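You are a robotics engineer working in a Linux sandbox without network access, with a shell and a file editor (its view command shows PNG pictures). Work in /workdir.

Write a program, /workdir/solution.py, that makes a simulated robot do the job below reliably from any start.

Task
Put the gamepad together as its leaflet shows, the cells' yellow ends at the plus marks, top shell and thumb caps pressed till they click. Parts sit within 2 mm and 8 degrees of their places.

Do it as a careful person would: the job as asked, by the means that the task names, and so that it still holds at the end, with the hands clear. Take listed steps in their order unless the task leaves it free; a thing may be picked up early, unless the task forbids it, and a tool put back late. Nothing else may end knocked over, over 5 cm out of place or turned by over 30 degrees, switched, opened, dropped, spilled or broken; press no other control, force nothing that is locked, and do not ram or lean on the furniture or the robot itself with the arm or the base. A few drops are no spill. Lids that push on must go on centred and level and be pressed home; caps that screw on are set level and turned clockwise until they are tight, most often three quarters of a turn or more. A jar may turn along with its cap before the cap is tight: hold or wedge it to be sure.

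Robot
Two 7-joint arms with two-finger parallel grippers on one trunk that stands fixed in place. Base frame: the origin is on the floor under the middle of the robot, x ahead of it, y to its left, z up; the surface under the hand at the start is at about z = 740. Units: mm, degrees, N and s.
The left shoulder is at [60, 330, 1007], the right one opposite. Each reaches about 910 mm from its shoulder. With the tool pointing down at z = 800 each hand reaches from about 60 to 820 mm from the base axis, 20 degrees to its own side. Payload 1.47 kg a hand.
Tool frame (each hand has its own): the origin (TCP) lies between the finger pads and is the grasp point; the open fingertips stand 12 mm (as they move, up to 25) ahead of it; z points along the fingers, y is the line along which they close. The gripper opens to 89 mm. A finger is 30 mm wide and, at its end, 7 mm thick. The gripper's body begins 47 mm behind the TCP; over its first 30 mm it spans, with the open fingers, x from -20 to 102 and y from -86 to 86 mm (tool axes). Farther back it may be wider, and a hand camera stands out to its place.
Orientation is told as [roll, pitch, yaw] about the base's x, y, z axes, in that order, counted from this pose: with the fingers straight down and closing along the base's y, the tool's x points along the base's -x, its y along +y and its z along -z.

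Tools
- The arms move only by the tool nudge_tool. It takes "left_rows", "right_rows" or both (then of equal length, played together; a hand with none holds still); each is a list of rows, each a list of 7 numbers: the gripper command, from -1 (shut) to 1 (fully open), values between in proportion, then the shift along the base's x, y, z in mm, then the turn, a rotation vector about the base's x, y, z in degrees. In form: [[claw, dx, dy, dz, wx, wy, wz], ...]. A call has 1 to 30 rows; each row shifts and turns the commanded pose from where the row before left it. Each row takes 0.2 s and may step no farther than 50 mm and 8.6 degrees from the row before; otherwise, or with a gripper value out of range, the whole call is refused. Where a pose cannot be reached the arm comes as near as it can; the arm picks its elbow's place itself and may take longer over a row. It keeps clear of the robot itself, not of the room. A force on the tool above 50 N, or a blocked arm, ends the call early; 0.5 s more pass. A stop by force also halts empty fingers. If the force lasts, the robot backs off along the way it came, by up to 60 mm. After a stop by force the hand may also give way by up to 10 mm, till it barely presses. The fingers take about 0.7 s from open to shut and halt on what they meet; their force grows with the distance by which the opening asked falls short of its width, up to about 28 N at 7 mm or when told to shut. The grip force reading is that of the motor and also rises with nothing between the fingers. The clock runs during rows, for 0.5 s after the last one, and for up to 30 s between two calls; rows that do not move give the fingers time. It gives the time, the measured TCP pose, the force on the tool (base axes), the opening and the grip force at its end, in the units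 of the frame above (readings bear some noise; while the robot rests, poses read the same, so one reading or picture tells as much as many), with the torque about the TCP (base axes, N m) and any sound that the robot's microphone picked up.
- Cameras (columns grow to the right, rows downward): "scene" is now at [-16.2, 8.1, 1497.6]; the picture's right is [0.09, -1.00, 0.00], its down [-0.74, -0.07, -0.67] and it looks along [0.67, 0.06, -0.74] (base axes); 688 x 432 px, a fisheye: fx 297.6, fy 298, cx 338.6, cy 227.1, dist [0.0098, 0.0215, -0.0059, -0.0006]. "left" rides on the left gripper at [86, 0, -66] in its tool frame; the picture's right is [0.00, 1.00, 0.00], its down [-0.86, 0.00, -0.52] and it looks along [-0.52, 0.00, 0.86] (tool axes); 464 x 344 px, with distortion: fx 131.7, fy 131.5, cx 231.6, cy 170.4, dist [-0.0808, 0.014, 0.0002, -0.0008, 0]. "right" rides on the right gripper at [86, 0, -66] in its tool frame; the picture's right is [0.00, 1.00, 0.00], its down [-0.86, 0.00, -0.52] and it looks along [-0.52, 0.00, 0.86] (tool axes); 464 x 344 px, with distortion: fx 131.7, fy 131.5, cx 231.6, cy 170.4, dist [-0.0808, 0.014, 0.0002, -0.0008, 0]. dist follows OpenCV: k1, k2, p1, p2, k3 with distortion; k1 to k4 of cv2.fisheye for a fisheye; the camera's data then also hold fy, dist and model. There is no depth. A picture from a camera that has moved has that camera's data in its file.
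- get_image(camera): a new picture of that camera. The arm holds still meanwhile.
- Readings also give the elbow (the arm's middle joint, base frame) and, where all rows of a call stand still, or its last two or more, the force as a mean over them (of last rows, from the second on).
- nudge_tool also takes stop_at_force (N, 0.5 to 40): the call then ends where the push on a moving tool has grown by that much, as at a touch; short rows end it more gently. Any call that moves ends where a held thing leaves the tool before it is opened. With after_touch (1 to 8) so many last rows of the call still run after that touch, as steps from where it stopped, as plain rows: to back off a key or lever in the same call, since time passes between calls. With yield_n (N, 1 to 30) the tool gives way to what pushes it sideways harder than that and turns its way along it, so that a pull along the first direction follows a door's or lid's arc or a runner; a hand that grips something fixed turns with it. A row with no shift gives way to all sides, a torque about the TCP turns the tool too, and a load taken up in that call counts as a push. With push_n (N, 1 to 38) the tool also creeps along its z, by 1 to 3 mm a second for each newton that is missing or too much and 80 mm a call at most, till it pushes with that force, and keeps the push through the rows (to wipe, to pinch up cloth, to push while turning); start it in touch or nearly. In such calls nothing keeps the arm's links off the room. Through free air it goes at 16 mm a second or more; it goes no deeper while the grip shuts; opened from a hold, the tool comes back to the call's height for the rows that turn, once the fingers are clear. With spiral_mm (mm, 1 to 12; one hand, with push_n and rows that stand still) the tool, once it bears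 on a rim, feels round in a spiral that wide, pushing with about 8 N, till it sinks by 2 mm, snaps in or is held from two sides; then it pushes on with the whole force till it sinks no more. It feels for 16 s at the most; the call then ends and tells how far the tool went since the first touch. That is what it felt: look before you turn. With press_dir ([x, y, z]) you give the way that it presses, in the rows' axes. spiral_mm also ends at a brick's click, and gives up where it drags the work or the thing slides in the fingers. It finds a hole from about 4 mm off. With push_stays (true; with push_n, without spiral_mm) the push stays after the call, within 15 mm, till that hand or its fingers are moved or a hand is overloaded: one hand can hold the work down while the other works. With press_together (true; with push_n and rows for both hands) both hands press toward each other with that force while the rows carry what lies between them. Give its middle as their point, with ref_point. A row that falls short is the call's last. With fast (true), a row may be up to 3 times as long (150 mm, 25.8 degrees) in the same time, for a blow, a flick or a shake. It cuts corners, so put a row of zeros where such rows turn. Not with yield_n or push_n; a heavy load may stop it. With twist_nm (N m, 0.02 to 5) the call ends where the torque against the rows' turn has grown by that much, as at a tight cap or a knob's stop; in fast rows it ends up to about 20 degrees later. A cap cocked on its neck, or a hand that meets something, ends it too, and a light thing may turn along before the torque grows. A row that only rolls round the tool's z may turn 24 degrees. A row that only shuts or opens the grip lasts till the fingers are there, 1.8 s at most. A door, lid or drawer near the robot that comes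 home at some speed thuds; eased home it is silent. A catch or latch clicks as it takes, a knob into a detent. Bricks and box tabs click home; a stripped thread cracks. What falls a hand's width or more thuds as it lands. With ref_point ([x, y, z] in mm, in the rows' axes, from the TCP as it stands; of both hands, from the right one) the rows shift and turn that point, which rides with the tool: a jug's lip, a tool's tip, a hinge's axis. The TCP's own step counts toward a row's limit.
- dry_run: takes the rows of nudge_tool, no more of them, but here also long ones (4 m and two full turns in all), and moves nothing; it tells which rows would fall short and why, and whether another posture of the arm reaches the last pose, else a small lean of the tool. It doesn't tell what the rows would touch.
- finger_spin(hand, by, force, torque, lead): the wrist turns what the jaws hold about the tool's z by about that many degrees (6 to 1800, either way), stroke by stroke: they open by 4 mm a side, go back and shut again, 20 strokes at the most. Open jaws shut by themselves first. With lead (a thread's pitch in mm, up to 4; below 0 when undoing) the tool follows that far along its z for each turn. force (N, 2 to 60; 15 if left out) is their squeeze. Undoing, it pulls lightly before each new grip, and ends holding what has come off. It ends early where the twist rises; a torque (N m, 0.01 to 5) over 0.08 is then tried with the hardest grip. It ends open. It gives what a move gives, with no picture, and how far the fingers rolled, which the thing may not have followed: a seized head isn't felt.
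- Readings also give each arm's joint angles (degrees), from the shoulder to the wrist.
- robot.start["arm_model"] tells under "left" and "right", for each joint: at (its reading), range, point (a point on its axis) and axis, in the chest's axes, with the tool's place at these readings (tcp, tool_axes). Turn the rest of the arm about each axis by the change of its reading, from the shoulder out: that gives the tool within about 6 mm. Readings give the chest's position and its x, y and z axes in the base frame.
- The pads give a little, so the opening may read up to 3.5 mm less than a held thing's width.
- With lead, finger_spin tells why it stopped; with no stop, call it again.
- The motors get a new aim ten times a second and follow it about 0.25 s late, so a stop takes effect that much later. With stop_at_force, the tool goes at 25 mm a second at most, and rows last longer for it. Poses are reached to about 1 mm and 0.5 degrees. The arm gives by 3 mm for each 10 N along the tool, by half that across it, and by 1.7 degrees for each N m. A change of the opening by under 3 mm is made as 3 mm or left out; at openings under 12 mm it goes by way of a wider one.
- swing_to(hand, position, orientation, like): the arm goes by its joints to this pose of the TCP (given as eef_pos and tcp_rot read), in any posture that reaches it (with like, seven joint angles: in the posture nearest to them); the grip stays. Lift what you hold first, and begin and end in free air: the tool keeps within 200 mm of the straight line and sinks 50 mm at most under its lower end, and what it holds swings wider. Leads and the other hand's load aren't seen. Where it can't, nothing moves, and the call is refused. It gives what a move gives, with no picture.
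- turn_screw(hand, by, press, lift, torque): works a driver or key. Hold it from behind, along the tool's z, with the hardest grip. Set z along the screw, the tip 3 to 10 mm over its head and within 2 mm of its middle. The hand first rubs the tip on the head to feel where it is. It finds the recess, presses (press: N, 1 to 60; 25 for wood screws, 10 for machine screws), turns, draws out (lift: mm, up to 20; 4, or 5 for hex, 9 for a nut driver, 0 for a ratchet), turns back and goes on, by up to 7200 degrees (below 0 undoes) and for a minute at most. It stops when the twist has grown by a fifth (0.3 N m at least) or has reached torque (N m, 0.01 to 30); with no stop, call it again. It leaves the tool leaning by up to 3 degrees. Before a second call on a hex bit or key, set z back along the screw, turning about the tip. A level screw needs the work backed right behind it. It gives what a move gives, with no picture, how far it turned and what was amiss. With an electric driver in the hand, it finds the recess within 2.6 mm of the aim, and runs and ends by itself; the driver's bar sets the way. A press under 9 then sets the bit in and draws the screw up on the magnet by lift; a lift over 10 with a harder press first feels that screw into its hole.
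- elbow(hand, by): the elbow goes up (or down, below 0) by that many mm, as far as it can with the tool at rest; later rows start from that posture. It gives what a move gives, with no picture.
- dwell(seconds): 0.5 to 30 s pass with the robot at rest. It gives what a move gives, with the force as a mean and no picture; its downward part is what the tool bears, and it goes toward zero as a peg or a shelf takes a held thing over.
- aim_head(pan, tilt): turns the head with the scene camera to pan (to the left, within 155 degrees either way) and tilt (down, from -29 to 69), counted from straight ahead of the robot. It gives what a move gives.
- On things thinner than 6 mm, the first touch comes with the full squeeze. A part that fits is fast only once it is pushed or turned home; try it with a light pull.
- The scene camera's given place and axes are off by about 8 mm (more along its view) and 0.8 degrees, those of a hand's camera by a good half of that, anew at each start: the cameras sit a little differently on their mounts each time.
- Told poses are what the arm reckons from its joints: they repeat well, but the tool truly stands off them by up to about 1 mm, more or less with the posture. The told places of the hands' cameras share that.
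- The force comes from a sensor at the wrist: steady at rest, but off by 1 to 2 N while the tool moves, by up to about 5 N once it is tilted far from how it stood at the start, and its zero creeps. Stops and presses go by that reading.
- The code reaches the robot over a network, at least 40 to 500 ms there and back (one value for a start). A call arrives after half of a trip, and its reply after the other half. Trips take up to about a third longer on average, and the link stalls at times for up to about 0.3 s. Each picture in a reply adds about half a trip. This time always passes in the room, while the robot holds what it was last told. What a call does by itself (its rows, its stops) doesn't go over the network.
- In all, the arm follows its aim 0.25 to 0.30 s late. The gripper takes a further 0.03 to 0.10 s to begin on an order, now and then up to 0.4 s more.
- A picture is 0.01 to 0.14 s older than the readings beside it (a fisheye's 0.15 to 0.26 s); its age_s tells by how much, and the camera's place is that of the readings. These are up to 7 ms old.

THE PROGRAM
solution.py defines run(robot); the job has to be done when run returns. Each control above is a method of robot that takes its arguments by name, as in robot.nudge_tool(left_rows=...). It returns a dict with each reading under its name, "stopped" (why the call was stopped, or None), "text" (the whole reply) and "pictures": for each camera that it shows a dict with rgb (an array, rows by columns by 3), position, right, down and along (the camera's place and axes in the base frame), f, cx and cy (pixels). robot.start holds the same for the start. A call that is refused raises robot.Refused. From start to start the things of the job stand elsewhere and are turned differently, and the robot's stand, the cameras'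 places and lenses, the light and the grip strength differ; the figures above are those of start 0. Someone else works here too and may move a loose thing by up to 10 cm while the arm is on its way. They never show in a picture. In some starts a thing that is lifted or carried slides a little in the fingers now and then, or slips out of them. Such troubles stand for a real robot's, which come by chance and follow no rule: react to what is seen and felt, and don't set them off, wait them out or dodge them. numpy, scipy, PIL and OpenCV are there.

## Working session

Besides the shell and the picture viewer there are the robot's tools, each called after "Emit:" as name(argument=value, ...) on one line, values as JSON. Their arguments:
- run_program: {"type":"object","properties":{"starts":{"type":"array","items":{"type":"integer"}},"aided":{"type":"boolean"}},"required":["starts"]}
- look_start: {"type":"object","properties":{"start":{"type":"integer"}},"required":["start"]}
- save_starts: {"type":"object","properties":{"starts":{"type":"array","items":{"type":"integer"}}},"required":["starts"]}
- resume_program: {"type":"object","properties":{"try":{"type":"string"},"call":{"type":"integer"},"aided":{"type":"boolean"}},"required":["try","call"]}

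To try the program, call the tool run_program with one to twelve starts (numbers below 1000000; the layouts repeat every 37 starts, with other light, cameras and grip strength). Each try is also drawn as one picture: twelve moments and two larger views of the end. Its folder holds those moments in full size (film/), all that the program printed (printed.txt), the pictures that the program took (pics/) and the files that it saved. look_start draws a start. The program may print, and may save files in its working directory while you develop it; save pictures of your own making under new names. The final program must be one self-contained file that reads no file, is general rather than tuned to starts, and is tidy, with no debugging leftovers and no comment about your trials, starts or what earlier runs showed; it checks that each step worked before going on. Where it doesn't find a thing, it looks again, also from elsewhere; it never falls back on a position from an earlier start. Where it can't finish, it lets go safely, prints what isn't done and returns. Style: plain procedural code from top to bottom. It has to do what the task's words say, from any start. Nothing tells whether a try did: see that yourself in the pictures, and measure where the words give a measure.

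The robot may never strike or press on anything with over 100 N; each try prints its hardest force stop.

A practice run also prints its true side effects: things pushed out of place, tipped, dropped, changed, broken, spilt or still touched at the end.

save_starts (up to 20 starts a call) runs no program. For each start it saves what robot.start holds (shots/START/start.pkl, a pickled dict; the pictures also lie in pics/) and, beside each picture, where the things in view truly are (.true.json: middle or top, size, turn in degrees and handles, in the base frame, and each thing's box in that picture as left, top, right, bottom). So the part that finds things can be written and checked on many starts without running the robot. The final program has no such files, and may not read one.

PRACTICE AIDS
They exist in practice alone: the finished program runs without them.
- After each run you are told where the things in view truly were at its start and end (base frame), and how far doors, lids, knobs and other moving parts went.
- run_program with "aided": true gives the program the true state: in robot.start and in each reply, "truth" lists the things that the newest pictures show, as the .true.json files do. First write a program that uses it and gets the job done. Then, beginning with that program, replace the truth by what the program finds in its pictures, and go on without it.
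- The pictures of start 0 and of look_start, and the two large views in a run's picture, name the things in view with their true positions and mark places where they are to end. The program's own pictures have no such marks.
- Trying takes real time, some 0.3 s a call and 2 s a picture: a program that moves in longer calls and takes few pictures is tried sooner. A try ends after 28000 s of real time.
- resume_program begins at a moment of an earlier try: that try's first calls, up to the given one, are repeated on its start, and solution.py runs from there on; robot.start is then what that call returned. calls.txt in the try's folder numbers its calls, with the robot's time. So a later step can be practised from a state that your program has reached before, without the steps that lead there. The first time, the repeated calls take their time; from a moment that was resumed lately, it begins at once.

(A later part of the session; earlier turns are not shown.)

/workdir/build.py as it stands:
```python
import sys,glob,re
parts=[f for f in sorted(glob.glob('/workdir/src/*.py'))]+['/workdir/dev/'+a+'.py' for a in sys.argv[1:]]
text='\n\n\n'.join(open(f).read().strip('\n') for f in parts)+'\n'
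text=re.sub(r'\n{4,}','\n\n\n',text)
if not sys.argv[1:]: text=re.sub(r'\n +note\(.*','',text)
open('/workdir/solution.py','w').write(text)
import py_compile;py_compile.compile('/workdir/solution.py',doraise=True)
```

```bash
cd /workdir && cat src/30_vision.py src/35_search.py
```

```text
# ---------------------------------------------------------------- drawing and fitting
# A body is a dict: mesh, pose, hand (None, or the hand in whose frame the pose is) and
# pivot (the frame, within the body, along and about whose axes a fit moves it).
# A view is a dict: hand, image, tool (pose), camera (lens, mount and blur, shared by views).

FINE = 3            # drawn points per pixel, each way
CLEAR_ROWS = 228    # rows below this one show the gripper's links and body
PATCH = 8


def new_camera(picture, mount):
    lens = np.array([[picture["f"], 0, picture["cx"]], [0, picture["fy"], picture["cy"]], [0, 0, 1]])
    dist = np.array(picture["dist"], float)
    height, width = picture["rgb"].shape[:2]
    grid = np.dstack(np.meshgrid(np.arange(width), np.arange(height))).astype(np.float32)
    rays = cv2.undistortPointsIter(grid.reshape(-1, 1, 2), lens, dist, None, None, (1, 30, 0))
    rays = cv2.resize(rays.reshape(height, width, 2), None, fx=FINE, fy=FINE)
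    return dict(lens=lens, dist=dist, mount=mount, blur=0.8, width=width,
                ray_x=rays[..., 0].copy(), ray_y=rays[..., 1].copy())


def project(camera, points):
    """Pixels of points given in the camera's frame."""
    k1, k2, p1, p2, k3 = camera["dist"]
    depth = np.maximum(points[..., 2], 1.0)
    x, y = points[..., 0] / depth, points[..., 1] / depth
    r2 = np.minimum(x * x + y * y, 9.0)
    scale = 1 + r2 * (k1 + r2 * (k2 + r2 * k3))
    bent = np.stack([x * scale + 2 * p1 * x * y + p2 * (r2 + 2 * x * x),
                     y * scale + 2 * p2 * x * y + p1 * (r2 + 2 * y * y)], -1)
    return bent * np.diag(camera["lens"])[:2] + camera["lens"][:2, 2]


def balanced(rgb):
    """Scale the colours so that the bench's pale surfaces read about 1."""
    pixels = rgb[:CLEAR_ROWS:3, ::3].reshape(-1, 3).astype(np.float32)
    level = pixels.min(1)
    pale = pixels[(level >= np.percentile(level, 80)) & (level <= np.percentile(level, 95))]
    return rgb.astype(np.float32) / np.maximum(np.median(pale, 0), 1)


def seen_pose(view, body):
    """The body's pose in the camera's frame."""
    in_tool = body["pose"] if body["hand"] else inv(view["tool"]) @ body["pose"]
    return inv(view["camera"]["mount"]) @ in_tool


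def openness(view, body):
    """1 for a body in the open, 0 for one close under the hand."""
    return float(np.interp(norm(carry(view["camera"]["mount"], seen_pose(view, body)[:3, 3])), (65, 85), (0, 1)))


def window(view, bodies, scale):
    """The part of the picture that holds these bodies, as left, top, right, bottom."""
    points = np.vstack([carry(seen_pose(view, body), body["mesh"]["points"]) for body in bodies])
    pixels = project(view["camera"], points[points[:, 2] > 10])
    if not len(pixels):
        return None
    low = np.maximum(pixels.min(0) - 8 * scale, 0) // scale * scale
    high = np.minimum(pixels.max(0) + 8 * scale, (view["camera"]["width"], CLEAR_ROWS)) // scale * scale
    return (*low.astype(int), *high.astype(int)) if (high - low).min() >= PATCH * scale else None


def draw(view, bodies, box):
    """Colour, nearness (1 / depth) and body number of every drawn point in the box."""
    left, top, right, bottom = (FINE * edge for edge in box)
    camera = view["camera"]
    ray_x, ray_y = camera["ray_x"][top:bottom, left:right], camera["ray_y"][top:bottom, left:right]
    near = np.zeros(ray_x.shape, np.float32)
    face_at = np.zeros(ray_x.shape, np.int32)
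    colours, owners, metals = [np.zeros((1, 3), np.float32)], [[-1]], [[0]]
    for number, body in enumerate(bodies):
        shape, pose = body["mesh"], seen_pose(view, body)
        points, normals = carry(pose, shape["points"]), shape["normals"] @ pose[:3, :3].T
        offsets = (normals * points[shape["first"]]).sum(1)
        pixels = np.clip((project(camera, points) + 0.5) * FINE - 0.5 - (left, top), -9999, 9999)
        low = np.maximum(np.minimum.reduceat(pixels, shape["first"]), 0).astype(int)
        high = np.minimum(np.maximum.reduceat(pixels, shape["first"]) + 2, near.shape[::-1]).astype(int)
        ahead = np.maximum.reduceat(points[:, 2], shape["first"]) > 15
        shown = (offsets < -0.5) & (high > low).all(1) & ahead
        pixels, base = np.round(pixels * 16).astype(np.int32), sum(map(len, colours))
        for face in np.flatnonzero(shown):
            (x0, y0), (x1, y1) = low[face], high[face]
            mask = np.zeros((y1 - y0, x1 - x0), np.uint8)
            corner = np.int32((16 * x0, 16 * y0))
            cv2.fillPoly(mask, [pixels[a:b] - corner for a, b in shape["spans"][face]], 1, shift=4)
            a, b, c = (normals[face] / offsets[face]).tolist()
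            here = a * ray_x[y0:y1, x0:x1] + b * ray_y[y0:y1, x0:x1] + c
            mask = (here > near[y0:y1, x0:x1]) & mask.view(bool)
            np.copyto(near[y0:y1, x0:x1], here, where=mask)
            np.copyto(face_at[y0:y1, x0:x1], base + face, where=mask)
        up = normals @ (view["tool"] @ camera["mount"])[2, :3]
        colours.append(shape["colours"] * np.float32(0.6 + 0.4 * up)[:, None])
        owners.append([number] * len(up))
        metals.append((shape["polish"] + number * len(POLISHED)) * (shape["polish"] > 0))
    colours, metals = np.vstack(colours), np.concatenate(metals)
    image, seen = view["image"][box[1]:box[3], box[0]:box[2]], face_at[1::FINE, 1::FINE]
    # Polished metal is as bright as what it mirrors, and pale where it glares: both are taken from the picture.
    for metal in set(metals[np.unique(seen)]) - {0}:
        number, finish = divmod(metal - 1, len(POLISHED))
        where = metals[seen] == metal
        ratio = np.median(image[where] / colours[seen[where]], 0)
        gain = np.clip(ratio[0], 0.15 + 0.3 * openness(view, bodies[number]), 1.2)
        palest = (1, 1.25, 2.5) if POLISHED[finish] in (BRASS, BRASS_SIDE) else 1
        colours[metals == metal] *= np.clip(ratio, gain, gain * np.array(palest))
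    colours[0] = np.median(image[seen == 0], 0) if (seen == 0).any() else 1
    return colours[face_at], near, np.concatenate(owners)[face_at]


def softened(image, view, scale):
    sigma = view["camera"]["blur"] if scale == 1 else 0.8
    return cv2.GaussianBlur(image, (0, 0), sigma).reshape(*image.shape[:2], -1)


def shrunk(image, by):
    return cv2.resize(image, (image.shape[1] // by, image.shape[0] // by), interpolation=cv2.INTER_AREA)


def slopes(view, bodies, box, scale, drawing, motions):
    """How the drawn picture changes with each motion: (body number or None for the camera, axis)."""
    colour, near, owner = drawing
    camera, step = view["camera"], FINE * scale
    result = np.zeros((near.shape[0] // step, near.shape[1] // step, 3, len(motions)), np.float32)
    for across, (down, right) in enumerate(((0, 1), (1, 0))):
        jump = colour[down:, right:] - colour[:len(near) - down, :near.shape[1] - right]
        rows, cols = np.nonzero(jump[..., 1])
        jump = jump[rows, cols]
        later = near[rows + down, cols + right] > near[rows, cols]
        rows, cols = rows + down * later, cols + right * later
        at = (rows + FINE * box[1], cols + FINE * box[0])
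        points = np.c_[camera["ray_x"][at], camera["ray_y"][at], np.ones(len(rows))] / near[rows, cols, None]
        start, flow = project(camera, points)[:, across], np.zeros((len(rows), len(motions)), np.float32)
        pull = np.stack([project(camera, points + 0.1 * axis)[:, across] - start for axis in np.eye(3)], 1) / 0.1
        for column, (number, axis) in enumerate(motions):
            pose = np.eye(4) if number is None else seen_pose(view, bodies[number]) @ bodies[number]["pivot"]
            along = pose[:3, axis % 3]
            shift = along if axis < 3 else np.radians(np.cross(along, points - pose[:3, 3]))
            flow[:, column] = (pull * shift).sum(1) * (-1 if number is None else owner[rows, cols] == number)
        change = jump[:, :, None] * flow[:, None, :] * (-1 / (step * scale))
        np.add.at(result, (rows // step, cols // step), change)
    return softened(result.reshape(*result.shape[:2], -1), view, scale).reshape(result.shape)


def patches(image, keep=None):
    cut = np.lib.stride_tricks.sliding_window_view(image, (PATCH, PATCH), (0, 1))[::PATCH // 2, ::PATCH // 2]
    return cut if keep is None else cut[keep].reshape(-1, *cut.shape[2:-2], PATCH * PATCH)


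def compare(view, bodies, subjects, motions, scale):
    """Set the drawing against the picture, patch by patch, each with a gain and offset of its own.

    Gives the normal equations for the motions, and how well the subjects' edges agree (0 to 1).
    """
    box = window(view, bodies[:subjects], scale)
    nothing = np.zeros((len(motions),) * 2), np.zeros(len(motions)), 0.0
    if box is None:
        return nothing
    drawing = draw(view, bodies, box)
    model = softened(shrunk(drawing[0], FINE * scale), view, scale)
    image = view["image"][box[1]:box[3], box[0]:box[2]]
    if scale > 1:
        image = softened(shrunk(image, scale), view, scale)
    slope = slopes(view, bodies, box, scale, drawing, motions)
    cover = shrunk(np.float32((drawing[2] >= 0) & (drawing[2] < subjects)), FINE * scale)
    keep = ((patches(np.abs(slope).max((2, 3)))[..., 2:-2, 2:-2].max((2, 3)) > 0.004 / scale)
            & (patches(cover).mean((2, 3)) > 0.1))
    if keep.sum() < 3:
        return nothing
    model, image, slope = patches(model, keep), patches(image, keep), patches(slope, keep)
    expected = np.clip(image.mean((1, 2)) / model.mean((1, 2)), 0.4, 1.5)[:, None, None]
    model, image, slope = (part - part.mean(-1, keepdims=True) for part in (model, image, slope))
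    stiffness = 0.05
    power = (model * model).sum(-1, keepdims=True) + stiffness
    gain = ((model * image).sum(-1, keepdims=True) + stiffness * expected) / power
    gain = np.maximum(gain, 0.15)
    miss = image - gain * model
    slope = gain[..., None] * (slope - model[:, :, None] * ((slope @ model[..., None]) / power[..., None]))
    weight = 1 / (0.02 ** 2 + (miss * miss).mean((1, 2))) / 60
    slope = np.moveaxis(slope, 2, 1).reshape(len(weight), len(motions), -1)
    normal = np.tensordot(weight, slope @ slope.transpose(0, 2, 1), 1)
    force = weight @ (slope @ miss.reshape(len(weight), -1, 1))[..., 0]
    strength = (model * model).sum((1, 2))
    match = (model * image).sum((1, 2)) / np.sqrt(strength * ((image * image).sum((1, 2)) + 0.1 * strength + 1e-6))
    return normal, force, float(np.average(match, weights=np.sqrt(strength) + 1e-6))


def fit(views, loose, scenery=(), scales=(2, 1), mount=None):
    """Move the loose bodies, given as (body, six spreads in mm and degrees), onto the pictures.

    With mount (six spreads), the camera's place on the hand is fitted too.
    Gives the agreement in each view, from 0 to 1.
    """
    bodies = [body for body, _ in loose] + list(scenery)
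    spreads = [(number, spread) for number, (_, spread) in enumerate(loose)] + [(None, mount or ())]
    motions = [(number, axis) for number, spread in spreads for axis in np.flatnonzero(spread)]
    prior = np.diag([1 / value ** 2 for _, spread in spreads for value in spread if value])
    travelled, parts = np.zeros(len(motions)), []
    for scale in scales:
        for _ in range(8):
            parts = [compare(view, bodies + view["fingers"], len(loose), motions, scale) for view in views]
            normal, force, _ = (sum(values) for values in zip(*parts))
            step = np.linalg.solve(normal + prior, force - prior @ travelled)
            travelled += step
            for number, _ in spreads:
                change = np.zeros(6)
                for value, (owner, axis) in zip(step, motions):
                    change[axis] += value * (owner == number)
                change = frame(change[:3], turn=change[3:])
                if number is None:
                    views[0]["camera"]["mount"] = views[0]["camera"]["mount"] @ change
                else:
                    body = bodies[number]
                    body["pose"] = body["pose"] @ body["pivot"] @ change @ inv(body["pivot"])
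            if np.abs(step).max() < 0.06 * scale ** 2:
                break
    return [agreement for *_, agreement in parts]


# ---------------------------------------------------------------- finding a thing in a picture

def tints(rgb):
    """Colour as two ratios and a weaker brightness, so that shade matters little."""
    red, green, blue = np.moveaxis(np.log(rgb + np.float32(0.08)), -1, 0)
    return np.dstack([red - green, blue - (red + green) / 2, (red + green + blue) / 5])


def from_above(view, middle, half, cell):
    """The picture laid onto a level plane round this point, with x along its columns and y along its rows."""
    steps = np.arange(-half, half + 1) * cell
    ground = np.dstack([*np.meshgrid(steps, steps), np.zeros((len(steps),) * 2)]) + middle
    eye = view["tool"] @ view["camera"]["mount"]
    pixels = np.float32(project(view["camera"], carry(inv(eye), ground)))
    blur = 0.4 * cell * view["camera"]["lens"][0, 0] / (eye[2, 3] - middle[2])
    image = cv2.GaussianBlur(view["image"][:CLEAR_ROWS], (0, 0), blur)
    inside = ((pixels > 0) & (pixels < image.shape[1::-1])).all(2)
    return cv2.remap(image, pixels, None, cv2.INTER_LINEAR, borderMode=cv2.BORDER_REPLICATE), inside, ground


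def top_view(thing, cell):
    """The thing's colours and height, seen from straight above."""
    shape, half = thing["mesh"], int(thing["radius"] / cell) + 4
    canvas = np.zeros((FINE * (2 * half + 1),) * 2 + (4,), np.float32)
    pixels = np.int32(np.round(16 * ((shape["points"][:, :2] / cell + half + 0.5) * FINE - 0.5)))
    heights = np.maximum.reduceat(shape["points"][:, 2], shape["first"])
    for face in np.argsort(heights):
        if shape["normals"][face, 2] > 0.05:
            cv2.fillPoly(canvas, [pixels[a:b] for a, b in shape["spans"][face]],
                         (*shape["colours"][face].tolist(), heights[face]), shift=4)
    return canvas


def heights(things, points):
    """The height of these things, or else of the table, at and just round these points."""
    result = np.full(points.shape[:-1], TABLE)
    for thing in things:
        canvas = cv2.dilate(top_view(thing, 1.0)[..., 3], np.ones((3 * FINE, 3 * FINE)))
        at = np.clip(carry(inv(thing["pose"]), points) * FINE + len(canvas) / 2, 0, len(canvas) - 1).astype(int)
        top = canvas[at[..., 1], at[..., 0]]
        result = np.maximum(result, (top + thing["pose"][2, 3]) * (top > 0))
    return result


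def candidates(view, thing, level, allowed):
    """Scores and poses at which the thing's top view explains the picture better than a plain ground."""
    cell = max(thing["radius"] / 16, 2.0)
    canvas = top_view(thing, cell)
    height = canvas[..., 3][canvas[..., 3] > 0].mean()
    canvas[..., 3] = canvas[..., 3] > 0
    eye = (view["tool"] @ view["camera"]["mount"])[:3, 3]
    sweep = eye[2] - level
    image, inside, ground = from_above(view, (*eye[:2], level + height), int((sweep + thing["radius"]) / cell), cell)
    image = tints(image)
    image = np.dstack([image, (image ** 2).sum(2)])
    yaws, scores = np.arange(0, thing["period"] or 1, 10), []
    for yaw in yaws:
        turn = cv2.getRotationMatrix2D(((len(canvas) - 1) / 2,) * 2, -float(yaw), 1)
        turned = cv2.GaussianBlur(shrunk(cv2.warpAffine(canvas, turn, canvas.shape[:2]), FINE), (0, 0), 0.6)
        colour, cover = tints(turned[..., :3] / (turned[..., 3:] + 1e-4)), turned[..., 3] ** 2
        ring = np.float32(cv2.dilate(cover, np.ones((5, 5))) > 0.5) * (cover < 0.05)
        cover, ring = cover / cover.sum(), ring / ring.sum()
        within, around = (cv2.filter2D(image, -1, weights) for weights in (cover, ring))
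        plain, mean = around[..., :3], np.tensordot(cover, colour, 2)
        power = within[..., 3] + (cover * (colour ** 2).sum(2)).sum()
        miss = power - 2 * sum(cv2.filter2D(image[..., i], -1, cover * colour[..., i]) for i in range(3))
        contrast = power - 2 * (plain * (within[..., :3] + mean - plain)).sum(2)
        clutter = around[..., 3] - (plain ** 2).sum(2)
        scores.append((1 - (miss + 0.5 * clutter) / (contrast + 0.5 * clutter + 0.01)) * inside)
    scores = np.array(scores) * allowed(ground) * (np.linalg.norm(ground[..., :2] - eye[:2], axis=2) < sweep)
    found = []
    while len(found) < 8 and scores.max() > 0.35:
        turn, row, column = np.unravel_index(scores.argmax(), scores.shape)
        found.append((scores.max(), frame((*ground[row, column, :2], level), yaws[turn])))
        near = np.linalg.norm(ground - ground[row, column], axis=2) < 4 + thing["radius"]
        alike = np.abs(wrap(yaws - yaws[turn], thing["period"] or 360)) < 50
        scores[:, near] *= 0.95 * ~alike[:, None]
    return found


def likeness(view, thing, others=()):
    """How well the thing's colours match the picture, and end, where it is taken to be: from 0 to 1."""
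    box = window(view, [thing], 1)
    if box is None:
        return 0.0
    colour, _, owner = draw(view, [thing, *others, *view["fingers"]], box)
    colour[owner == 0] *= 0.55 + 0.45 * openness(view, thing)
    model = tints(softened(shrunk(colour, FINE), view, 1))
    image = tints(view["image"][box[1]:box[3], box[0]:box[2]])
    cover = shrunk(np.float32(owner == 0), FINE) > 0.5
    ring = (cv2.dilate(np.uint8(cover), np.ones((9, 9))) > 0) & ~cover
    if cover.sum() < 20:
        return 0.0
    plain, beyond = np.median(image[ring], 0), (image - model)[ring][:, :2]
    model, image = model[cover] - plain, image[cover] - plain
    hue = model[:, :2].mean(0)
    spill = np.maximum((beyond - np.median(beyond, 0)) @ hue / (norm(hue) + 0.05), 0)
    miss = ((model - image) ** 2).sum() + 2 * (spill ** 2).sum()
    return float(1 - miss / ((model ** 2).sum() + (image ** 2).sum() + 0.03 * model.size))


def weight_yaw(view, motor):
    """A motor's yaw, told by the long axis of its half-round brass weight. None where glare hides the brass."""
    top = carry(motor["pose"], (0, 0, motor["height"]))
    image, _, ground = from_above(view, top, 28, 0.45)
    spots, yellow = (ground - top) @ (1, 1j, 0), image @ (0.5, 0.5, -1)
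    yellow -= np.median(yellow[abs(spots) > 11])
    if np.percentile(yellow, 85) < 0.15:
        return None
    share = np.clip(2.5 * yellow / np.percentile(yellow, 90) - 0.75, 0, 1) * (abs(spots) < 11.5)
    axis = np.angle((share * (spots - np.average(spots, weights=share)) ** 2).sum(), deg=True) / 2
    return yaw_of(motor["pose"]) + wrap(axis - yaw_of(motor["pose"]), 180)


def judge(views, thing, spreads, others=(), scales=(2, 1)):
    """Fit the thing to the pictures and score it by its edges and colours. Gives the trust by the last one."""
    spreads = (*spreads[:5], spreads[5] * bool(thing["period"]))
    scores = fit(views, [(thing, spreads)], others, scales)
    if not thing["glossy"]:
        scores = [score * max(likeness(view, thing, others), 0) ** 2 for score, view in zip(scores, views)]
    thing["score"] = np.mean(scores)
    return scores[-1] / thing["least"]


def trust(thing):
    """1 for a thing that is barely recognised."""
    return thing["score"] / thing["least"]
```

```bash
cd /workdir && cat src/40_motion.py src/50_sight.py src/60_find.py; cat dev/hooks.py
```

```text
# ---------------------------------------------------------------- moving the hands
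# A hand's pose here has z up when the fingers point down; they close along its y, its camera is at -x.

SIDE = {"left": 1, "right": -1}
ASIDE = {hand: frame((430, 340 * side, 910), 90 * side) for hand, side in SIDE.items()}
FULL_STRETCH = 646.0


def order(rig, control, **arguments):
    reply = getattr(rig.robot, control)(**arguments)
    if "left_eef_pos" in reply:
        rig.reading = reply
    for line in reply["text"].splitlines():
        if line.startswith("heard"):
            rig.clicked = (rig.clicked or "snap" in line or "click" in line) and "pop" not in line
    return reply


def hand_pose(rig, hand):
    pose = frame(np.subtract(rig.reading[hand + "_eef_pos"], (0, 0, rig.zero[hand])))
    pose[:3, :3] = Rotation.from_euler("xyz", rig.reading[hand + "_tcp_rot"], degrees=True).as_matrix()
    return pose


def opening(rig, hand):
    return rig.reading[hand + "_grip_width"]


def tip_drop(width):
    """How far the fingertips stand ahead of the TCP at this opening."""
    return float(np.interp(width, (0, 10, 18, 24, 35, 55, 70, 88.5), (24.4, 25.1, 25.3, 25, 24.5, 22.1, 18.7, 12.4)))


def tip_corners(width):
    return np.array([(x, side * (width / 2 + y), -tip_drop(width))
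                     for x in (-14, 14) for y in (0, 7) for side in (-1, 1)])


def from_shoulder(hand, point):
    return np.asarray(point[:3], float) - (60, 330 * SIDE[hand], 1007)


def bearing(hand, point):
    offset = from_shoulder(hand, point)
    return np.degrees(np.arctan2(offset[1], offset[0]))


def stretch(hand, pose):
    """How far the arm has to stretch, from the shoulder to the wrist, for this pose."""
    wrist = from_shoulder(hand, pose[:3, 3] + 246.7 * pose[:3, 2])
    along = wrist @ pose[:3, 2]
    return np.hypot(along, norm(wrist - along * pose[:3, 2]) - 76)


def lean_and_yaw(pose):
    axis = np.cross((0, 0, 1), pose[:3, 2])
    lean = axis / max(norm(axis), 1e-9) * tilt_of(pose)
    return lean, yaw_of(frame(turn=-lean) @ pose)


def twist(hand, pose):
    """The wrist's turn from its middle. It can't pass 180 degrees, where the camera faces the shoulder."""
    return wrap(lean_and_yaw(pose)[1] - bearing(hand, pose[:3, 3]) - 180)


def reachable(hand, pose):
    return stretch(hand, pose) <= FULL_STRETCH and abs(twist(hand, pose)) <= 155


def within_reach(hand, pose):
    """The pose, leant back about the TCP as far as the arm needs."""
    outward = np.radians(bearing(hand, pose[:3, 3]))
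    for lean in range(0, 26):
        leant = frame(turn=lean * np.array([np.sin(outward), -np.cos(outward), 0])) @ pose
        leant[:3, 3] = pose[:3, 3]
        if stretch(hand, leant) <= FULL_STRETCH + 0.5:
            break
    return leant


def shifted(pose, x=0.0, y=0.0, z=0.0):
    return frame((x, y, z)) @ pose


def send(rig, hand, rows, **options):
    """Play rows of shifts and turns. Gives the robot's reason if it stopped early."""
    rows = [[rig.claw[hand], *map(float, row)] for row in rows]
    for first in range(0, len(rows), 30):
        reply = order(rig, "nudge_tool", **{hand + "_rows": rows[first:first + 30]}, **options)
        if reply["stopped"]:
            rig.knocks += "passed its limit" in reply["stopped"]
            if rig.knocks > 2:
                rig.knocks = 0
                raise RuntimeError("the hands keep running into something")
            return reply["stopped"]
    return None


def move(rig, hand, *goals, step=45.0, **options):
    """Go through these poses in straight lines. Gives the robot's reason if it stopped early."""
    rows, last = [], rig.aim[hand]
    for goal in goals:
        ends = [np.r_[pose[:3, 3], lean_and_yaw(pose)[0], bearing(hand, pose[:3, 3]) + 180 + twist(hand, pose)]
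                for pose in (last, goal)]
        change = ends[1] - ends[0]
        count = int(max(norm(change[:3]) / step, norm(change[3:]) / 8)) + 1
        for share in np.arange(1, count + 1) / count:
            now = ends[0] + share * change
            pose = frame(now[:3], now[6], now[3:6])
            rows.append([*(pose[:3, 3] - last[:3, 3]), *turn_of(pose @ inv(last))])
            last = pose
    stopped = send(rig, hand, rows + [[0] * 6] * (not options), **options)
    # The joints come to rest in small steps round their aim, so one reading only partly corrects it.
    miss = inv(last) @ hand_pose(rig, hand)
    share = 1.0 if stopped or norm(miss[:3, 3]) > 2.5 else 0.25
    rig.aim[hand] = last @ frame(share * miss[:3, 3], turn=share * turn_of(miss))
    return stopped


def rise(rig, hand, height):
    """The hand's aim, raised to at least this height."""
    return within_reach(hand, shifted(rig.aim[hand], z=max(height - rig.aim[hand][2, 3], 0)))


def arrived(rig, hand, pose):
    return norm(hand_pose(rig, hand)[:3, 3] - pose[:3, 3]) < 10


def push(rig, hand, force, shifts):
    """Press along the fingers while the hand makes these level shifts."""
    send(rig, hand, [[*shift, 0, 0, 0, 0] for shift in shifts], push_n=force)
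    rig.aim[hand] = shifted(rig.aim[hand], *np.sum(shifts, 0), hand_pose(rig, hand)[2, 3] - rig.aim[hand][2, 3])


def set_claw(rig, hand, width):
    rig.claw[hand] = float(np.clip(width / 44.5 - 1, -1, 1))


def grip(rig, hand, width):
    set_claw(rig, hand, width)
    send(rig, hand, [[0] * 6])
    return opening(rig, hand)


def swing_aside(rig, hand):
    """Go to the hand's resting place by the joints, ending with the elbow up."""
    pose = ASIDE[hand]
    turn, heading = twist(hand, pose) * SIDE[hand], bearing(hand, pose[:3, 3]) * SIDE[hand]
    move(rig, hand, rise(rig, hand, 880))
    try:
        order(rig, "swing_to", hand=hand, position=pose[:3, 3].tolist(), orientation=[0, 0, yaw_of(pose)],
              like=[float(-heading), 15, 0, 105, 0, 65, float(turn)])
        rig.aim[hand] = hand_pose(rig, hand)
    except rig.robot.Refused:
        move(rig, hand, pose)


def park(rig, hand):
    """Take the hand out of the way. Tells whether it got there."""
    move(rig, hand, rise(rig, hand, 880), ASIDE[hand])
    if not arrived(rig, hand, ASIDE[hand]):
        swing_aside(rig, hand)
    return arrived(rig, hand, ASIDE[hand])


def take_turn(rig, hand):
    """Let this hand work, with the other one out of its way."""
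    if rig.working != hand and not park(rig, rig.working):
        raise RuntimeError(f"the {rig.working} hand can't get out of the way")
    rig.working = hand


# ---------------------------------------------------------------- looking with the hand cameras

def camera_pose(picture):
    pose = frame(picture["position"])
    pose[:3, :3] = Rotation.from_matrix(np.c_[picture["right"], picture["down"], picture["along"]]).as_matrix()
    return pose


def look(rig, hand):
    picture = order(rig, "get_image", camera=hand)["pictures"][hand]
    width = opening(rig, hand)
    fingers = [dict(mesh=FINGER, hand=hand, pose=frame(yaw=yaw) @ frame((0, width / 2, -tip_drop(width))))
               for yaw in (0, 180)]
    return dict(hand=hand, image=balanced(picture["rgb"]), tool=hand_pose(rig, hand),
                camera=rig.camera[hand], fingers=fingers)


def viewpoint(rig, hand, point, yaw, height, back=0.0):
    """The hand's pose that puts its camera this high over the point and this far back from it."""
    pose = frame(point, yaw) @ frame((-back, 0, height) - rig.camera[hand]["mount"][:3, 3])
    return within_reach(hand, shifted(pose, z=max(skyline(rig) + 32 - pose[2, 3], 0)))


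def skyline(rig):
    """The height of the tallest thing that the hands pass over."""
    return max([TRAY + 25] + [thing["pose"][2, 3] + thing["height"] for thing in rig.built.values()])


def travel(rig, hand, goal, hanging=26.0, step=45.0):
    """Go up, across and down, with whatever hangs under the TCP clear of the things."""
    safe = skyline(rig) + hanging + 6
    way = within_reach(hand, shifted(goal, z=max(safe - goal[2, 3], 0))), goal
    stopped = move(rig, hand, rise(rig, hand, safe), *way, step=step)
    if not stopped and not arrived(rig, hand, goal) and reachable(hand, goal):
        swing_aside(rig, hand)
        move(rig, hand, *way, step=step)


def scenery(rig, subject):
    """The parts already in place that may show near the subject."""
    return [thing for thing in rig.built.values()
            if thing is not subject and (subject["hand"] or apart(thing, subject) < 130)]


def level(pose):
    return frame(pose[:3, 3], lean_and_yaw(pose)[1])


def follow(rig, views, host, held=()):
    """Measure anew where a part of the assembly is; the rest of it goes along."""
    before = host["pose"] = level(host["pose"])
    fit(views, [(host, (1.5, 1.5, 0.1, 0.12, 0.12, 1))], [*scenery(rig, host), *held])
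    change = level(shifted(host["pose"], z=before[2, 3] - host["pose"][2, 3])) @ inv(before)
    host["pose"] = before
    for thing in rig.built.values():
        thing["pose"] = change @ thing["pose"]


def calibrate(rig, hand):
    """Find where the camera truly sits, from views of the lower shell and a touch on its fixture.

    Gives the views, or None if they don't agree.
    """
    lower, fixture = rig.built["lower shell"], rig.built["fixture"]
    views = []
    take_turn(rig, hand)
    set_claw(rig, hand, 89)
    for yaw, back in ((-90, 15), (180, 70), (180, 5), (90, 75), (90, 15)):
        travel(rig, hand, viewpoint(rig, hand, lower["pose"][:3, 3], yaw * SIDE[hand], 135, back))
        views.append(look(rig, hand))
    loose = (20, 20, 0, 0.3, 0.3, 10)
    mount = rig.camera[hand]["mount"]
    if np.mean(fit(views, [(lower, loose), (fixture, loose)], scales=(4, 2), mount=(6, 6, 8, 1, 1, 1))) < 0.5:
        rig.camera[hand]["mount"] = mount
        return None
    spot = frame(carry(fixture["pose"], (0, -42, tip_drop(0))), 90 * SIDE[hand])
    set_claw(rig, hand, 0)
    travel(rig, hand, shifted(spot, z=6))
    if move(rig, hand, shifted(spot, z=-10), step=1.2, stop_at_force=3):
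        push(rig, hand, 3, np.zeros((6, 2)))
        error = hand_pose(rig, hand)[2, 3] - spot[2, 3]
        rig.zero[hand] += error
        rig.aim[hand] = hand_pose(rig, hand)
        for view in views:
            view["tool"] = shifted(view["tool"], z=-error)
    move(rig, hand, shifted(spot, z=45))
    loose = (2, 2, 0, 0.3, 0.3, 2)
    fit(views, [(lower, loose), (fixture, loose)], mount=(3, 3, 3, 1, 1, 1))
    for thing in (lower, fixture):
        thing["pose"] = level(thing["pose"])
    return views


# ---------------------------------------------------------------- finding the parts

SURVEY = [(640, side * y, TABLE) for side in (-1, 1) for y in (220, 90, -40)]
BENCH = [(x, side * y) for side in (1, -1) for x in (500, 700) for y in (310, 180, 50)]
SURE = 1.3


def nearer_hand(point):
    return "left" if point[1] > 0 else "right"


def look_down(rig, hand, point, height, back):
    take_turn(rig, hand)
    set_claw(rig, hand, 89)
    travel(rig, hand, viewpoint(rig, hand, point, 90 * SIDE[hand], height, back))
    return look(rig, hand)


def may_lie_at(rig, kind, points):
    """Loose parts lie round the fixture, and not where one of their kind is built in."""
    allowed = np.ones(points.shape[:-1], bool)
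    for thing in rig.built.values():
        across, along, _ = np.moveaxis(carry(inv(thing["pose"]), points), -1, 0)
        if thing["kind"] == "fixture":
            allowed &= (abs(across) < 345) & (along > -220) & (along < 280)
        if thing["kind"] == kind:
            allowed &= np.hypot(across, along) > thing["radius"] + 4
    return allowed


def search(rig, views, model, level):
    """The things in these pictures that may be like the model. They lie at this level or on what is built."""
    found = [(score, dict(model, pose=pose), view) for view in views for score, pose in
             candidates(view, model, level, lambda points: may_lie_at(rig, model["kind"], points))]
    scales, lift = ((4, 2, 1), 5) if model["large"] else ((2, 1), 0)
    things = []
    for _, thing, view in sorted(found, key=lambda one: -one[0])[:6 + 2 * len(views)]:
        others, eye = scenery(rig, thing), (view["tool"] @ view["camera"]["mount"])[:3, 3]
        under = carry(thing["pose"], raised(circle(0, 0, model["radius"] / 2), 0))
        ground = max(level, np.percentile(heights(others, under), 30))
        thing["pose"][:3, 3] += (eye - thing["pose"][:3, 3]) * (ground - level) / (eye[2] - level)
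        alike = judge([view], thing, (6, 6, lift, 0, 0, 12), others, scales) > 0.6
        if alike and may_lie_at(rig, model["kind"], thing["pose"][:3, 3]):
            thing["pose"][2, 3] = ground
            things.append(thing)
    return things


def best_first(things):
    return sorted(things, key=lambda thing: -thing["score"])


def mistaken(rig, view, part):
    """Find the other loose parts in the view. Tells whether one of them is a better match for this part."""
    loose = {kind for name, kind, *_ in STEPS if name not in rig.built}
    others = [thing for kind in loose for thing in search(rig, [view], new_thing(kind), KINDS[kind]["level"])]
    view["others"] = [thing for thing in others if trust(thing) > 1 and apart(thing, part) > 12]
    rivals = [thing for thing in others if thing["kind"] != part["kind"] and thing["score"] > part["score"]
              and not thing["large"]]
    return not part["large"] and heights(rivals, part["pose"][:3, 3]) > TABLE


def confirm(rig, view, guesses):
    """Tell a stray part's height and slant with a second view. Gives the guess that fits best, or None."""
    eye = (view["tool"] @ view["camera"]["mount"])[:3, 3]
    views = [view, look_down(rig, view["hand"], eye - (55, 0, 0), 0, 0)]
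    for thing in guesses:
        judge(views, thing, (5, 5, 6, 12, 12, 8), scenery(rig, thing), (4, 2, 1) if thing["large"] else (2, 1))
    best = best_first(guesses)[0]
    return best if trust(best) > 1 and not mistaken(rig, view, best) else None


def sweeps(near):
    """Leads for a wide search: round this point, then over the whole bench, its own side first."""
    around = [(SURE, (near[0] + x, near[1] + y, TABLE), False) for x, y in np.multiply(((0, 0), *CROSS), 110)]
    return around + [(1.1 + 0.01 * (y * near[1] > 0), (x, y, TABLE), False) for x, y in BENCH]


def leads_to(things):
    return [(trust(thing), thing["pose"][:3, 3], True) for thing in best_first(things)]


def locate(rig, kind, near=None, astray=False):
    """Find a loose thing, near this point or where the survey shows it. A stray one may lie anywhere, any way up.

    Leads, each (promise, point, whether to look closely), are followed best first till a match is sure.
    A strong lead gets a second look from elsewhere, in case of glare.
    Gives the thing and a view from above it, or (None, None).
    """
    model, checked, best, enough = new_thing(kind), [], (None, None), 0 if astray else 1
    ways, usual = ([model, *tumbled(kind)], TABLE) if astray else ([model], model["level"])
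    leads = leads_to(search(rig, rig.survey, model, usual)) if near is None else [(np.inf, near, True)]
    if astray:
        leads += sweeps(leads[0][1] if leads else (620, 0))
    while leads and enough < min(SURE, max(lead[0] for lead in leads)) and len(checked) < 20:
        promise, spot, close = leads.pop(np.argmax([lead[0] for lead in leads]))
        visits = sum(close and norm(np.subtract(spot, old)[:2]) < 15 for old in checked)
        if visits > (promise > SURE):
            continue
        view = look_down(rig, nearer_hand(spot), spot, (120 if close else 180) + 0.7 * model["radius"],
                         12 + model["radius"] / 3 - 35 * visits)
        things = best_first(thing for way in ways for thing in search(rig, [view], way, usual))
        under = [thing for thing in things if close and distance(thing, spot) < 25]
        leads += leads_to(thing for thing in things if not close or distance(thing, spot) >= 25)
        checked += [spot] * close
        match = under and (confirm(rig, view, under[:4]) if astray else under[0])
        if match and trust(match) > max(enough, 1 if astray else SURE):
            best, enough = (match, view), trust(match) + (spot is near and distance(match, near) < 6)
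    return best


def clear_spot(rig):
    """The barest place on the table before the fixture, for parts that have to be set down."""
    x, y, _ = rig.built["fixture"]["pose"][:3, 3]
    view = look_down(rig, rig.working, (x - 150, y, TABLE), 200, 30)
    spots = [(x - 150, y + aside, TABLE) for aside in (0, -50, 50)]
    return min(spots, key=lambda spot: max(tints(from_above(view, spot, 25, 2.0)[0]).std((0, 1)).sum(), 0.1))


def plus_end(views, shell, place):
    """The turn that brings the yellow end of a cell at this place to its gold plus mark."""
    blueness = [np.mean([tints(from_above(view, carry(shell["pose"], (place[0] + end, 37, FLOOR)), 2, 1.0)[0])[..., 1]
                         for view in views]) for end in (18.9, -18.9)]
    return 180 * int(np.argmin(blueness))


def set_up(rig):
    """Survey the bench, find the lower shell and calibrate both hands on it. Gives the views of it."""
    for hand in SIDE:
        swing_aside(rig, hand)
    rig.survey = [look_down(rig, "right" if number < 3 else "left", spot, 215, 0)
                  for number, spot in enumerate(SURVEY)]
    for widely in (False, True, True):
        rig.built.clear()
        shell, _ = locate(rig, "lower shell", astray=widely)
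        if shell is None:
            continue
        shell["pose"] = frame((*shell["pose"][:2, 3], PLATE), yaw_of(shell["pose"]))
        rig.built.update({"lower shell": shell, "fixture": new_thing("fixture", shell["pose"].copy())})
        if calibrate(rig, "right"):
            views = calibrate(rig, "left")
            if views:
                rig.spare = clear_spot(rig)
                return views
    rig.built.clear()
    return None


# ================= dev hooks
import pickle, time as _time
np.set_printoptions(precision=2, suppress=True, linewidth=200)
_N=[0];_T0=_time.time();_LOG=open('log.txt','w');_QUIET=[0]
def note(*a): print(*a,file=_LOG,flush=True)
def P(pose): return f"[{pose[0,3]:.1f} {pose[1,3]:.1f} {pose[2,3]:.1f} | {lean_and_yaw(pose)[0][0]:.1f} {lean_and_yaw(pose)[0][1]:.1f} {lean_and_yaw(pose)[1]:.1f}]"
def _pv(v): return dict(hand=v['hand'],pic=v['n'],tool=v['tool'],mount=v['camera']['mount'].copy(),width=v['width'])
_fit=fit
def fit(views,loose,scenery=(),scales=(2,1),mount=None):
    k=dict(scales=scales,mount=mount)
    if _QUIET[0]: return _fit(views,loose,scenery,**k)
    b0=[b['pose'].copy() for b,_ in loose]
    pk=lambda b:dict(kind=b.get('kind'),way=b.get('way'),pose=b['pose'].copy(),hand=b['hand'],pivot=b['pivot'].copy())
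    rec=dict(views=[_pv(v) for v in views],loose=[(pk(b),s) for b,s in loose],scenery=[pk(b) for b in scenery],k=k)
    a=_fit(views,loose,scenery,**k);_N[0]+=1
    pickle.dump(rec,open(f'fit{_N[0]:03d}.pkl','wb'))
    note(f"   fit{_N[0]:03d} {np.round(a,2)}",*[f"{b.get('kind')}{' held' if b['hand'] else ''} {P(b['pose'])} d{np.r_[(inv(p@b['pivot'])@b['pose']@b['pivot'])[:3,3],turn_of(inv(p@b['pivot'])@b['pose']@b['pivot'])].round(1).tolist()}" for (b,_),p in zip(loose,b0)])
    return a
_judge=judge
def judge(views,thing,*a,**k):
    r=_judge(views,thing,*a,**k)
    if not _QUIET[0]: note(f'      JUDGE {r:.2f}')
    return r
_search=search
def search(rig,views,model,level):
    _QUIET[0]=1;t=best_first(_search(rig,views,model,level));_QUIET[0]=0
    if _RIVAL[0] or (model['quarters'] and not t): return t
    note('   SEARCH',model['kind']+' q%d'%model['quarters']*bool(model['quarters']),[v['n'] for v in views],*([P(t[0]['pose']),len(t),round(t[0]['score']/t[0]['least'],2)] if t else ['none']));return t
_RIVAL=[0];_mistaken=mistaken
def mistaken(rig,view,part):
    _RIVAL[0]=1;r=_mistaken(rig,view,part);_RIVAL[0]=0
    note('   RIVALS',r,[(t['kind'],*t['pose'][:2,3].round().tolist()) for t in view['others']]);return r
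_tumbled=tumbled
def tumbled(name): return [dict(w,way=i) for i,w in enumerate(_tumbled(name))]
_confirm=confirm
def confirm(rig,view,guesses):
    n0=_N[0]+1;r=_confirm(rig,view,guesses);g=best_first(guesses)
    note('   CONFIRM',f'f{n0+[id(x) for x in guesses].index(id(g[0]))}','ok' if r else 'no',f"q{g[0]['quarters']}",*carry(g[0]['pose'],(0,0,g[0]['height']/2)).round().astype(int),f"{lean_and_yaw(g[0]['pose'])[1]:.0f}/{tilt_of(g[0]['pose']):.0f}",*[f"{trust(x):.1f}"+'q%d'%x['quarters']*(x['quarters']!=g[0]['quarters']) for x in g[:3]]);return r
_look=look
def look(rig,hand):
    v=_look(rig,hand);v['n']=_CALLS[0];v['width']=opening(rig,hand);v['truth']=_LAST.get('truth')
    pickle.dump(dict(pic=_LAST['pic'],truth=v['truth'],view=_pv(v)),open(f'pic{_CALLS[0]:03d}.pkl','wb'))
    if _KIND[1]:
        for t in v['truth'] or []:
            s=f"{np.round(t['centre']).astype(int).tolist()} yaw {t['yaw']} tilt {t['tilt']} z {t['foot_top_z']}"
            if t['name']==_NAMES[_KIND[0]] and s not in _SEEN: _SEEN.add(s);note('   TRUE',v['n'],s)
    return v
_KIND=[None,0];_SEEN=set()
_NAMES={'speaker':'speaker','motor':'rumble motor','cell':'battery cell','board':'gamepad board','stick module':'plug-in stick module','direction pad':'direction pad','menu strip':'menu key strip','button pad':'button pad','top shell':'top shell','thumb cap':'red thumb cap'}
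_locate=locate
def locate(rig,kind,near=None,astray=False):
    _KIND[:]=kind,astray
    r=_locate(rig,kind,near,astray);_KIND[1]=0;return r
_order=order;_LAST={};_CALLS=[0]
def order(rig,control,**k):
    r=_order(rig,control,**k);_CALLS[0]+=1
    if control=='get_image':
        _LAST['pic']=r['pictures'][k['camera']];_LAST['truth']=r.get('truth');return r
    h='left' if 'left_rows' in k or k.get('hand')=='left' else 'right'
    opt={a:b for a,b in k.items() if 'rows' not in a};heard=[l for l in r.get('text','').split('\n') if l.startswith('heard')]
    rows=k.get(h+'_rows',[])
    if (opt and control=='nudge_tool') or r.get('stopped') or heard or (len(rows)==1 and not any(rows[0][1:])):
        note(f"  c{_CALLS[0]} {P(hand_pose(rig,h))} F{r[h+'_wrist_force']} w{opening(rig,h)}",opt or '',*heard,(r.get('stopped') or '').replace('the force on the tool changed by as much as was asked; the commanded pose now lies on the row\'s line, as far along as the tool got','touch')[:200])
    return r
def dump(rig):
    pickle.dump(dict(claw=rig.claw,aim=rig.aim,zero=rig.zero,working=rig.working,spare=rig.spare,survey=[_pv(v) for v in rig.survey],mount={h:c['mount'] for h,c in rig.camera.items()},built={n:(b['kind'],b['pose']) for n,b in rig.built.items()}),open(f'state{_CALLS[0]:03d}.pkl','wb'))
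_put_in=put_in
def put_in(rig,kind,host,place):
    name=[n for n,*_ in STEPS if n not in rig.built][0]
    note('STEP',name,'call',_CALLS[0],'t',rig.reading['time_s'],'real',round(_time.time()-_T0));dump(rig)
    r=_put_in(rig,kind,host,place)
    if r is None: note('FAILED',name)
    return r
```

```bash
cd /workdir && python3 build.py hooks drop && cp -r src /tmp/src_030 && tail -5 solution.py && cat dev/sd.py dev/sm.py
```

```text
        move(rig,rig.working,rise(rig,rig.working,850));return new_thing(kind,host['pose']@place)
    return r
SEED=0

DROP={'board':2,'top shell':1}
# usage: sd.py runprefix : recoveries, compactly
import sys,glob,re
for run in [r for a in sys.argv[1:] for r in sorted(glob.glob(f'/workdir/runs/{a}*'))]:
    t=open(run+'/log.txt').read();print('==',run.split('/')[-1])
    for blk in t.split('STEP ')[1:]:
        L=[l.strip() for l in blk.split('\n')];name,call=re.match(r'(.*) call (\d+)',L[0]).groups();o=[];looks=set()
        if not any(l.startswith(('NOTE let','FAILED','SEATED','NOTE rej')) for l in L): continue
        for l in L[1:]:
            if l.startswith('SEARCH'): looks.add(l.split('[')[1]);continue
            n=len(o)
            if l.startswith('TOUCH'): o.append('t'+l.split()[-2])
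            elif l.startswith('PROBE'): o.append('p'+l.split()[1])
            elif l.startswith('NOTE let'): o.append('FALL('+l.split('[')[1].split('|')[0].strip()+')')
            elif l.startswith(('FAILED','NOTE')): o.append(re.sub(r'\s+',' ',l.replace('NOTE ','')))
            elif l.startswith('CONFIRM'): o.append('<'+l[8:]+'>')
            elif l.startswith('TRUE'): o.append('{'+re.sub(r'\.0|,| yaw|\[|\]','',l[5:]).replace(' tilt ','/').split(' z ')[0]+'}')
            elif l.startswith('SEATED False'): o.append('NOLIFT')
            elif l.startswith('SEATED True False'): o.append('NOSEAT')
            elif 'left the tool' in l: o.append('DROP')
            elif 'passed its limit' in l: o.append('KNOCK')
            if len(o)>n and len(looks)>2: o.insert(-1,f'({len(looks)} looks)')
            if len(o)>n: looks=set()
        print(f' {name} c{call}:',' '.join(o)[:900])
# usage: sm.py runprefix  - one line per step that was not plain
import sys,glob,re
for run in [r for a in sys.argv[1:] for r in sorted(glob.glob(f'/workdir/runs/{a}*'))]:
    t=open(run+'/log.txt').read();print('==',run.split('/')[-1],open(run+'/printed.txt').read().strip()[-150:],re.findall(r' t ([\d.]+) real (\d+)',t)[-1:])
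    plain=[]
    for blk in t.split('STEP ')[1:]:
        L=blk.split('\n');name,call=re.match(r'(.*) call (\d+)',L[0]).groups();o=[];ns=0
        for l in L[1:]:
            l=l.strip()
            if l.startswith('TOUCH'): o.append('t'+l.split()[-2])
            elif l.startswith('PROBE'): o.append('p'+l.split()[1])
            elif l.startswith(('FAILED','NOTE')): o.append(re.sub(r'\s+',' ',l))
            elif l.startswith('SEARCH') and l.split('[')[1].count(',')==0:
                ns+=1
                if ns>1: o.append('s'+l.split()[-1])
            elif l.startswith('SEATED False'): o.append('NOLIFT')
            elif l.startswith('SEATED True False'): o.append('NOSEAT')
            elif 'left the tool' in l: o.append('DROP'+l.split(' F[')[0].split('|')[0])
            elif 'heard' in l: o.append(l.split('heard:')[1].split()[0].upper())
            elif 'stopped' in l and 'touch' not in l: o.append('STOP('+l.split('hand):')[-1][:50]+')')
        if len(o)==2 and o[0][0]=='t' and o[1][0]=='p': plain.append(f'{o[0][1:]}/{o[1][1:]}')
        else: print(f' {name} c{call}:',' '.join(o)[:500])
    print(' plain',*plain)
```

Emit:
run_program(starts=[15,16,18], aided=true)

```text
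start 15: the program ran to its end; ended at 430 s after 209 calls; force stops 0; side effects: none; picture: runs/030_start15/film.png
truly, at the start (base frame, mm): rumble motor middle [688.0, 226.0, 754.0], turned -87.0 degrees; battery cell middle [622.0, 197.0, 749.0], turned -87.0 degrees; rumble motor middle [691.0, 174.0, 754.0], turned -87.0 degrees; battery cell middle [582.0, 195.0, 749.0], turned -87.0 degrees; speaker middle [655.0, 198.0, 749.0], turned -87.0 degrees; gamepad board middle [766.0, 195.0, 755.0], turned -90.0 degrees; plug-in stick module middle [676.0, -129.0, 756.0], turned -87.0 degrees; plug-in stick module middle [679.0, -183.0, 756.0], turned -87.0 degrees; direction pad middle [554.0, -136.0, 754.0], turned -87.0 degrees; button pad middle [557.0, -190.0, 755.0], turned -87.0 degrees; menu key strip middle [615.0, -160.0, 754.0], turned -87.0 degrees; top shell middle [733.0, 14.0, 751.0], turned -94.0 degrees; green plug middle [541.0, -275.0, 746.0], turned -180.0 degrees; yellow plug middle [584.0, -275.0, 746.0], turned -180.0 degrees; inner parts tray middle [634.0, 197.0, 744.0], turned -87.0 degrees; lower shell middle [580.0, 30.0, 758.0], turned -90.0 degrees
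truly, at the end (base frame, mm): rumble motor middle [688.0, 226.0, 754.0], turned -87.0 degrees; battery cell middle [621.0, 197.0, 749.0], turned -87.0 degrees; rumble motor middle [691.0, 174.0, 754.0], turned -87.0 degrees; battery cell middle [582.0, 195.0, 749.0], turned -87.0 degrees; gamepad board middle [596.0, 29.0, 766.0], turned -90.0 degrees; plug-in stick module middle [679.0, -183.0, 756.0], turned -87.0 degrees; direction pad middle [554.0, -136.0, 754.0], turned -87.0 degrees; button pad middle [557.0, -190.0, 755.0], turned -87.0 degrees; menu key strip middle [615.0, -160.0, 754.0], turned -87.0 degrees; top shell middle [581.0, 30.0, 771.0], turned -90.0 degrees; red thumb cap middle [743.0, -178.0, 751.0], turned -87.0 degrees; green plug middle [541.0, -275.0, 746.0], turned -180.0 degrees; yellow plug middle [584.0, -275.0, 746.0], turned -180.0 degrees; red plug middle [627.0, -275.0, 746.0], turned -180.0 degrees; blue plug middle [670.0, -275.0, 746.0], turned -180.0 degrees; inner parts tray middle [633.0, 197.0, 744.0], turned -87.0 degrees
The gamepad is together.

start 16: the program ran to its end; ended at 234 s after 123 calls; force stops 0; side effects: none; picture: runs/030_start16/film.png
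truly, at the start (base frame, mm): rumble motor middle [673.0, 150.0, 754.0], turned -104.0 degrees; battery cell middle [601.0, 141.0, 749.0], turned -104.0 degrees; rumble motor middle [661.0, 99.0, 754.0], turned -104.0 degrees; battery cell middle [562.0, 150.0, 749.0], turned -104.0 degrees; speaker middle [634.0, 132.0, 749.0], turned -104.0 degrees; gamepad board middle [776.0, 141.0, 755.0], turned -74.0 degrees; plug-in stick module middle [682.0, -218.0, 756.0], turned -91.0 degrees; plug-in stick module middle [682.0, -272.0, 756.0], turned -91.0 degrees; direction pad middle [560.0, -216.0, 754.0], turned -91.0 degrees; button pad middle [560.0, -270.0, 755.0], turned -91.0 degrees; menu key strip middle [620.0, -244.0, 754.0], turned -91.0 degrees; top shell middle [726.0, -63.0, 751.0], turned 157.0 degrees; green plug middle [541.0, -375.0, 746.0], turned -180.0 degrees; yellow plug middle [584.0, -375.0, 746.0], turned -180.0 degrees; lower shell middle [580.0, -70.0, 758.0], turned -90.0 degrees; keys tray middle [654.0, -244.0, 744.0], turned -91.0 degrees
truly, at the end (base frame, mm): rumble motor middle [673.0, 150.0, 754.0], turned -104.0 degrees; battery cell middle [601.0, 141.0, 749.0], turned -104.0 degrees; rumble motor middle [661.0, 99.0, 754.0], turned -104.0 degrees; battery cell middle [562.0, 150.0, 749.0], turned -104.0 degrees; speaker middle [634.0, 132.0, 749.0], turned -104.0 degrees; gamepad board middle [624.0, -44.0, 766.0], turned -88.0 degrees; plug-in stick module middle [682.0, -218.0, 756.0], turned -91.0 degrees; plug-in stick module middle [682.0, -272.0, 756.0], turned -91.0 degrees; direction pad middle [560.0, -216.0, 754.0], turned -91.0 degrees; button pad middle [560.0, -270.0, 755.0], turned -91.0 degrees; menu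 key strip middle [620.0, -244.0, 754.0], turned -91.0 degrees; top shell middle [726.0, -63.0, 751.0], turned 157.0 degrees; red thumb cap middle [746.0, -220.0, 751.0], turned -91.0 degrees; red thumb cap middle [746.0, -272.0, 751.0], turned -91.0 degrees; green plug middle [541.0, -375.0, 746.0], turned -180.0 degrees; yellow plug middle [584.0, -375.0, 746.0], turned -180.0 degrees
Not put in: board, left stick, right stick, direction pad, menu strip, button pad, top shell, left cap, right cap

start 18: the program ran to its end; ended at 339 s after 170 calls; force stops 0; side effects: none; picture: runs/030_start18/film.png
truly, at the start (base frame, mm): rumble motor middle [642.0, 208.0, 754.0], turned -88.0 degrees; battery cell middle [575.0, 180.0, 749.0], turned -88.0 degrees; rumble motor middle [644.0, 156.0, 754.0], turned -88.0 degrees; battery cell middle [535.0, 179.0, 749.0], turned -88.0 degrees; speaker middle [609.0, 181.0, 749.0], turned -88.0 degrees; gamepad board middle [749.0, 214.0, 755.0], turned -87.0 degrees; plug-in stick module middle [712.0, -167.0, 756.0], turned -94.0 degrees; plug-in stick module middle [708.0, -221.0, 756.0], turned -94.0 degrees; direction pad middle [591.0, -157.0, 754.0], turned -94.0 degrees; button pad middle [587.0, -211.0, 755.0], turned -94.0 degrees; menu key strip middle [649.0, -189.0, 754.0], turned -94.0 degrees; top shell middle [729.0, -31.0, 751.0], turned -169.0 degrees; red thumb cap middle [772.0, -224.0, 751.0], turned -94.0 degrees; inner parts tray middle [587.0, 180.0, 744.0], turned -88.0 degrees; lower shell middle [580.0, -20.0, 758.0], turned -90.0 degrees; green plug middle [541.0, -325.0, 746.0], turned -180.0 degrees
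truly, at the end (base frame, mm): rumble motor middle [642.0, 208.0, 754.0], turned -88.0 degrees; battery cell middle [575.0, 180.0, 749.0], turned -88.0 degrees; rumble motor middle [644.0, 156.0, 754.0], turned -88.0 degrees; battery cell middle [535.0, 179.0, 749.0], turned -88.0 degrees; speaker middle [609.0, 181.0, 749.0], turned -88.0 degrees; gamepad board middle [596.0, -20.0, 766.0], turned -90.0 degrees; plug-in stick module middle [712.0, -167.0, 756.0], turned -94.0 degrees; plug-in stick module middle [708.0, -221.0, 756.0], turned -94.0 degrees; direction pad middle [591.0, -157.0, 754.0], turned -94.0 degrees; button pad middle [587.0, -211.0, 755.0], turned -94.0 degrees; menu key strip middle [649.0, -189.0, 754.0], turned -94.0 degrees; top shell middle [581.0, -19.0, 771.0], turned -90.0 degrees; red thumb cap middle [772.0, -224.0, 751.0], turned -94.0 degrees; green plug middle [541.0, -325.0, 746.0], turned -180.0 degrees; yellow plug middle [584.0, -325.0, 746.0], turned -180.0 degrees; red plug middle [627.0, -325.0, 746.0], turned -180.0 degrees
The gamepad is together.
```

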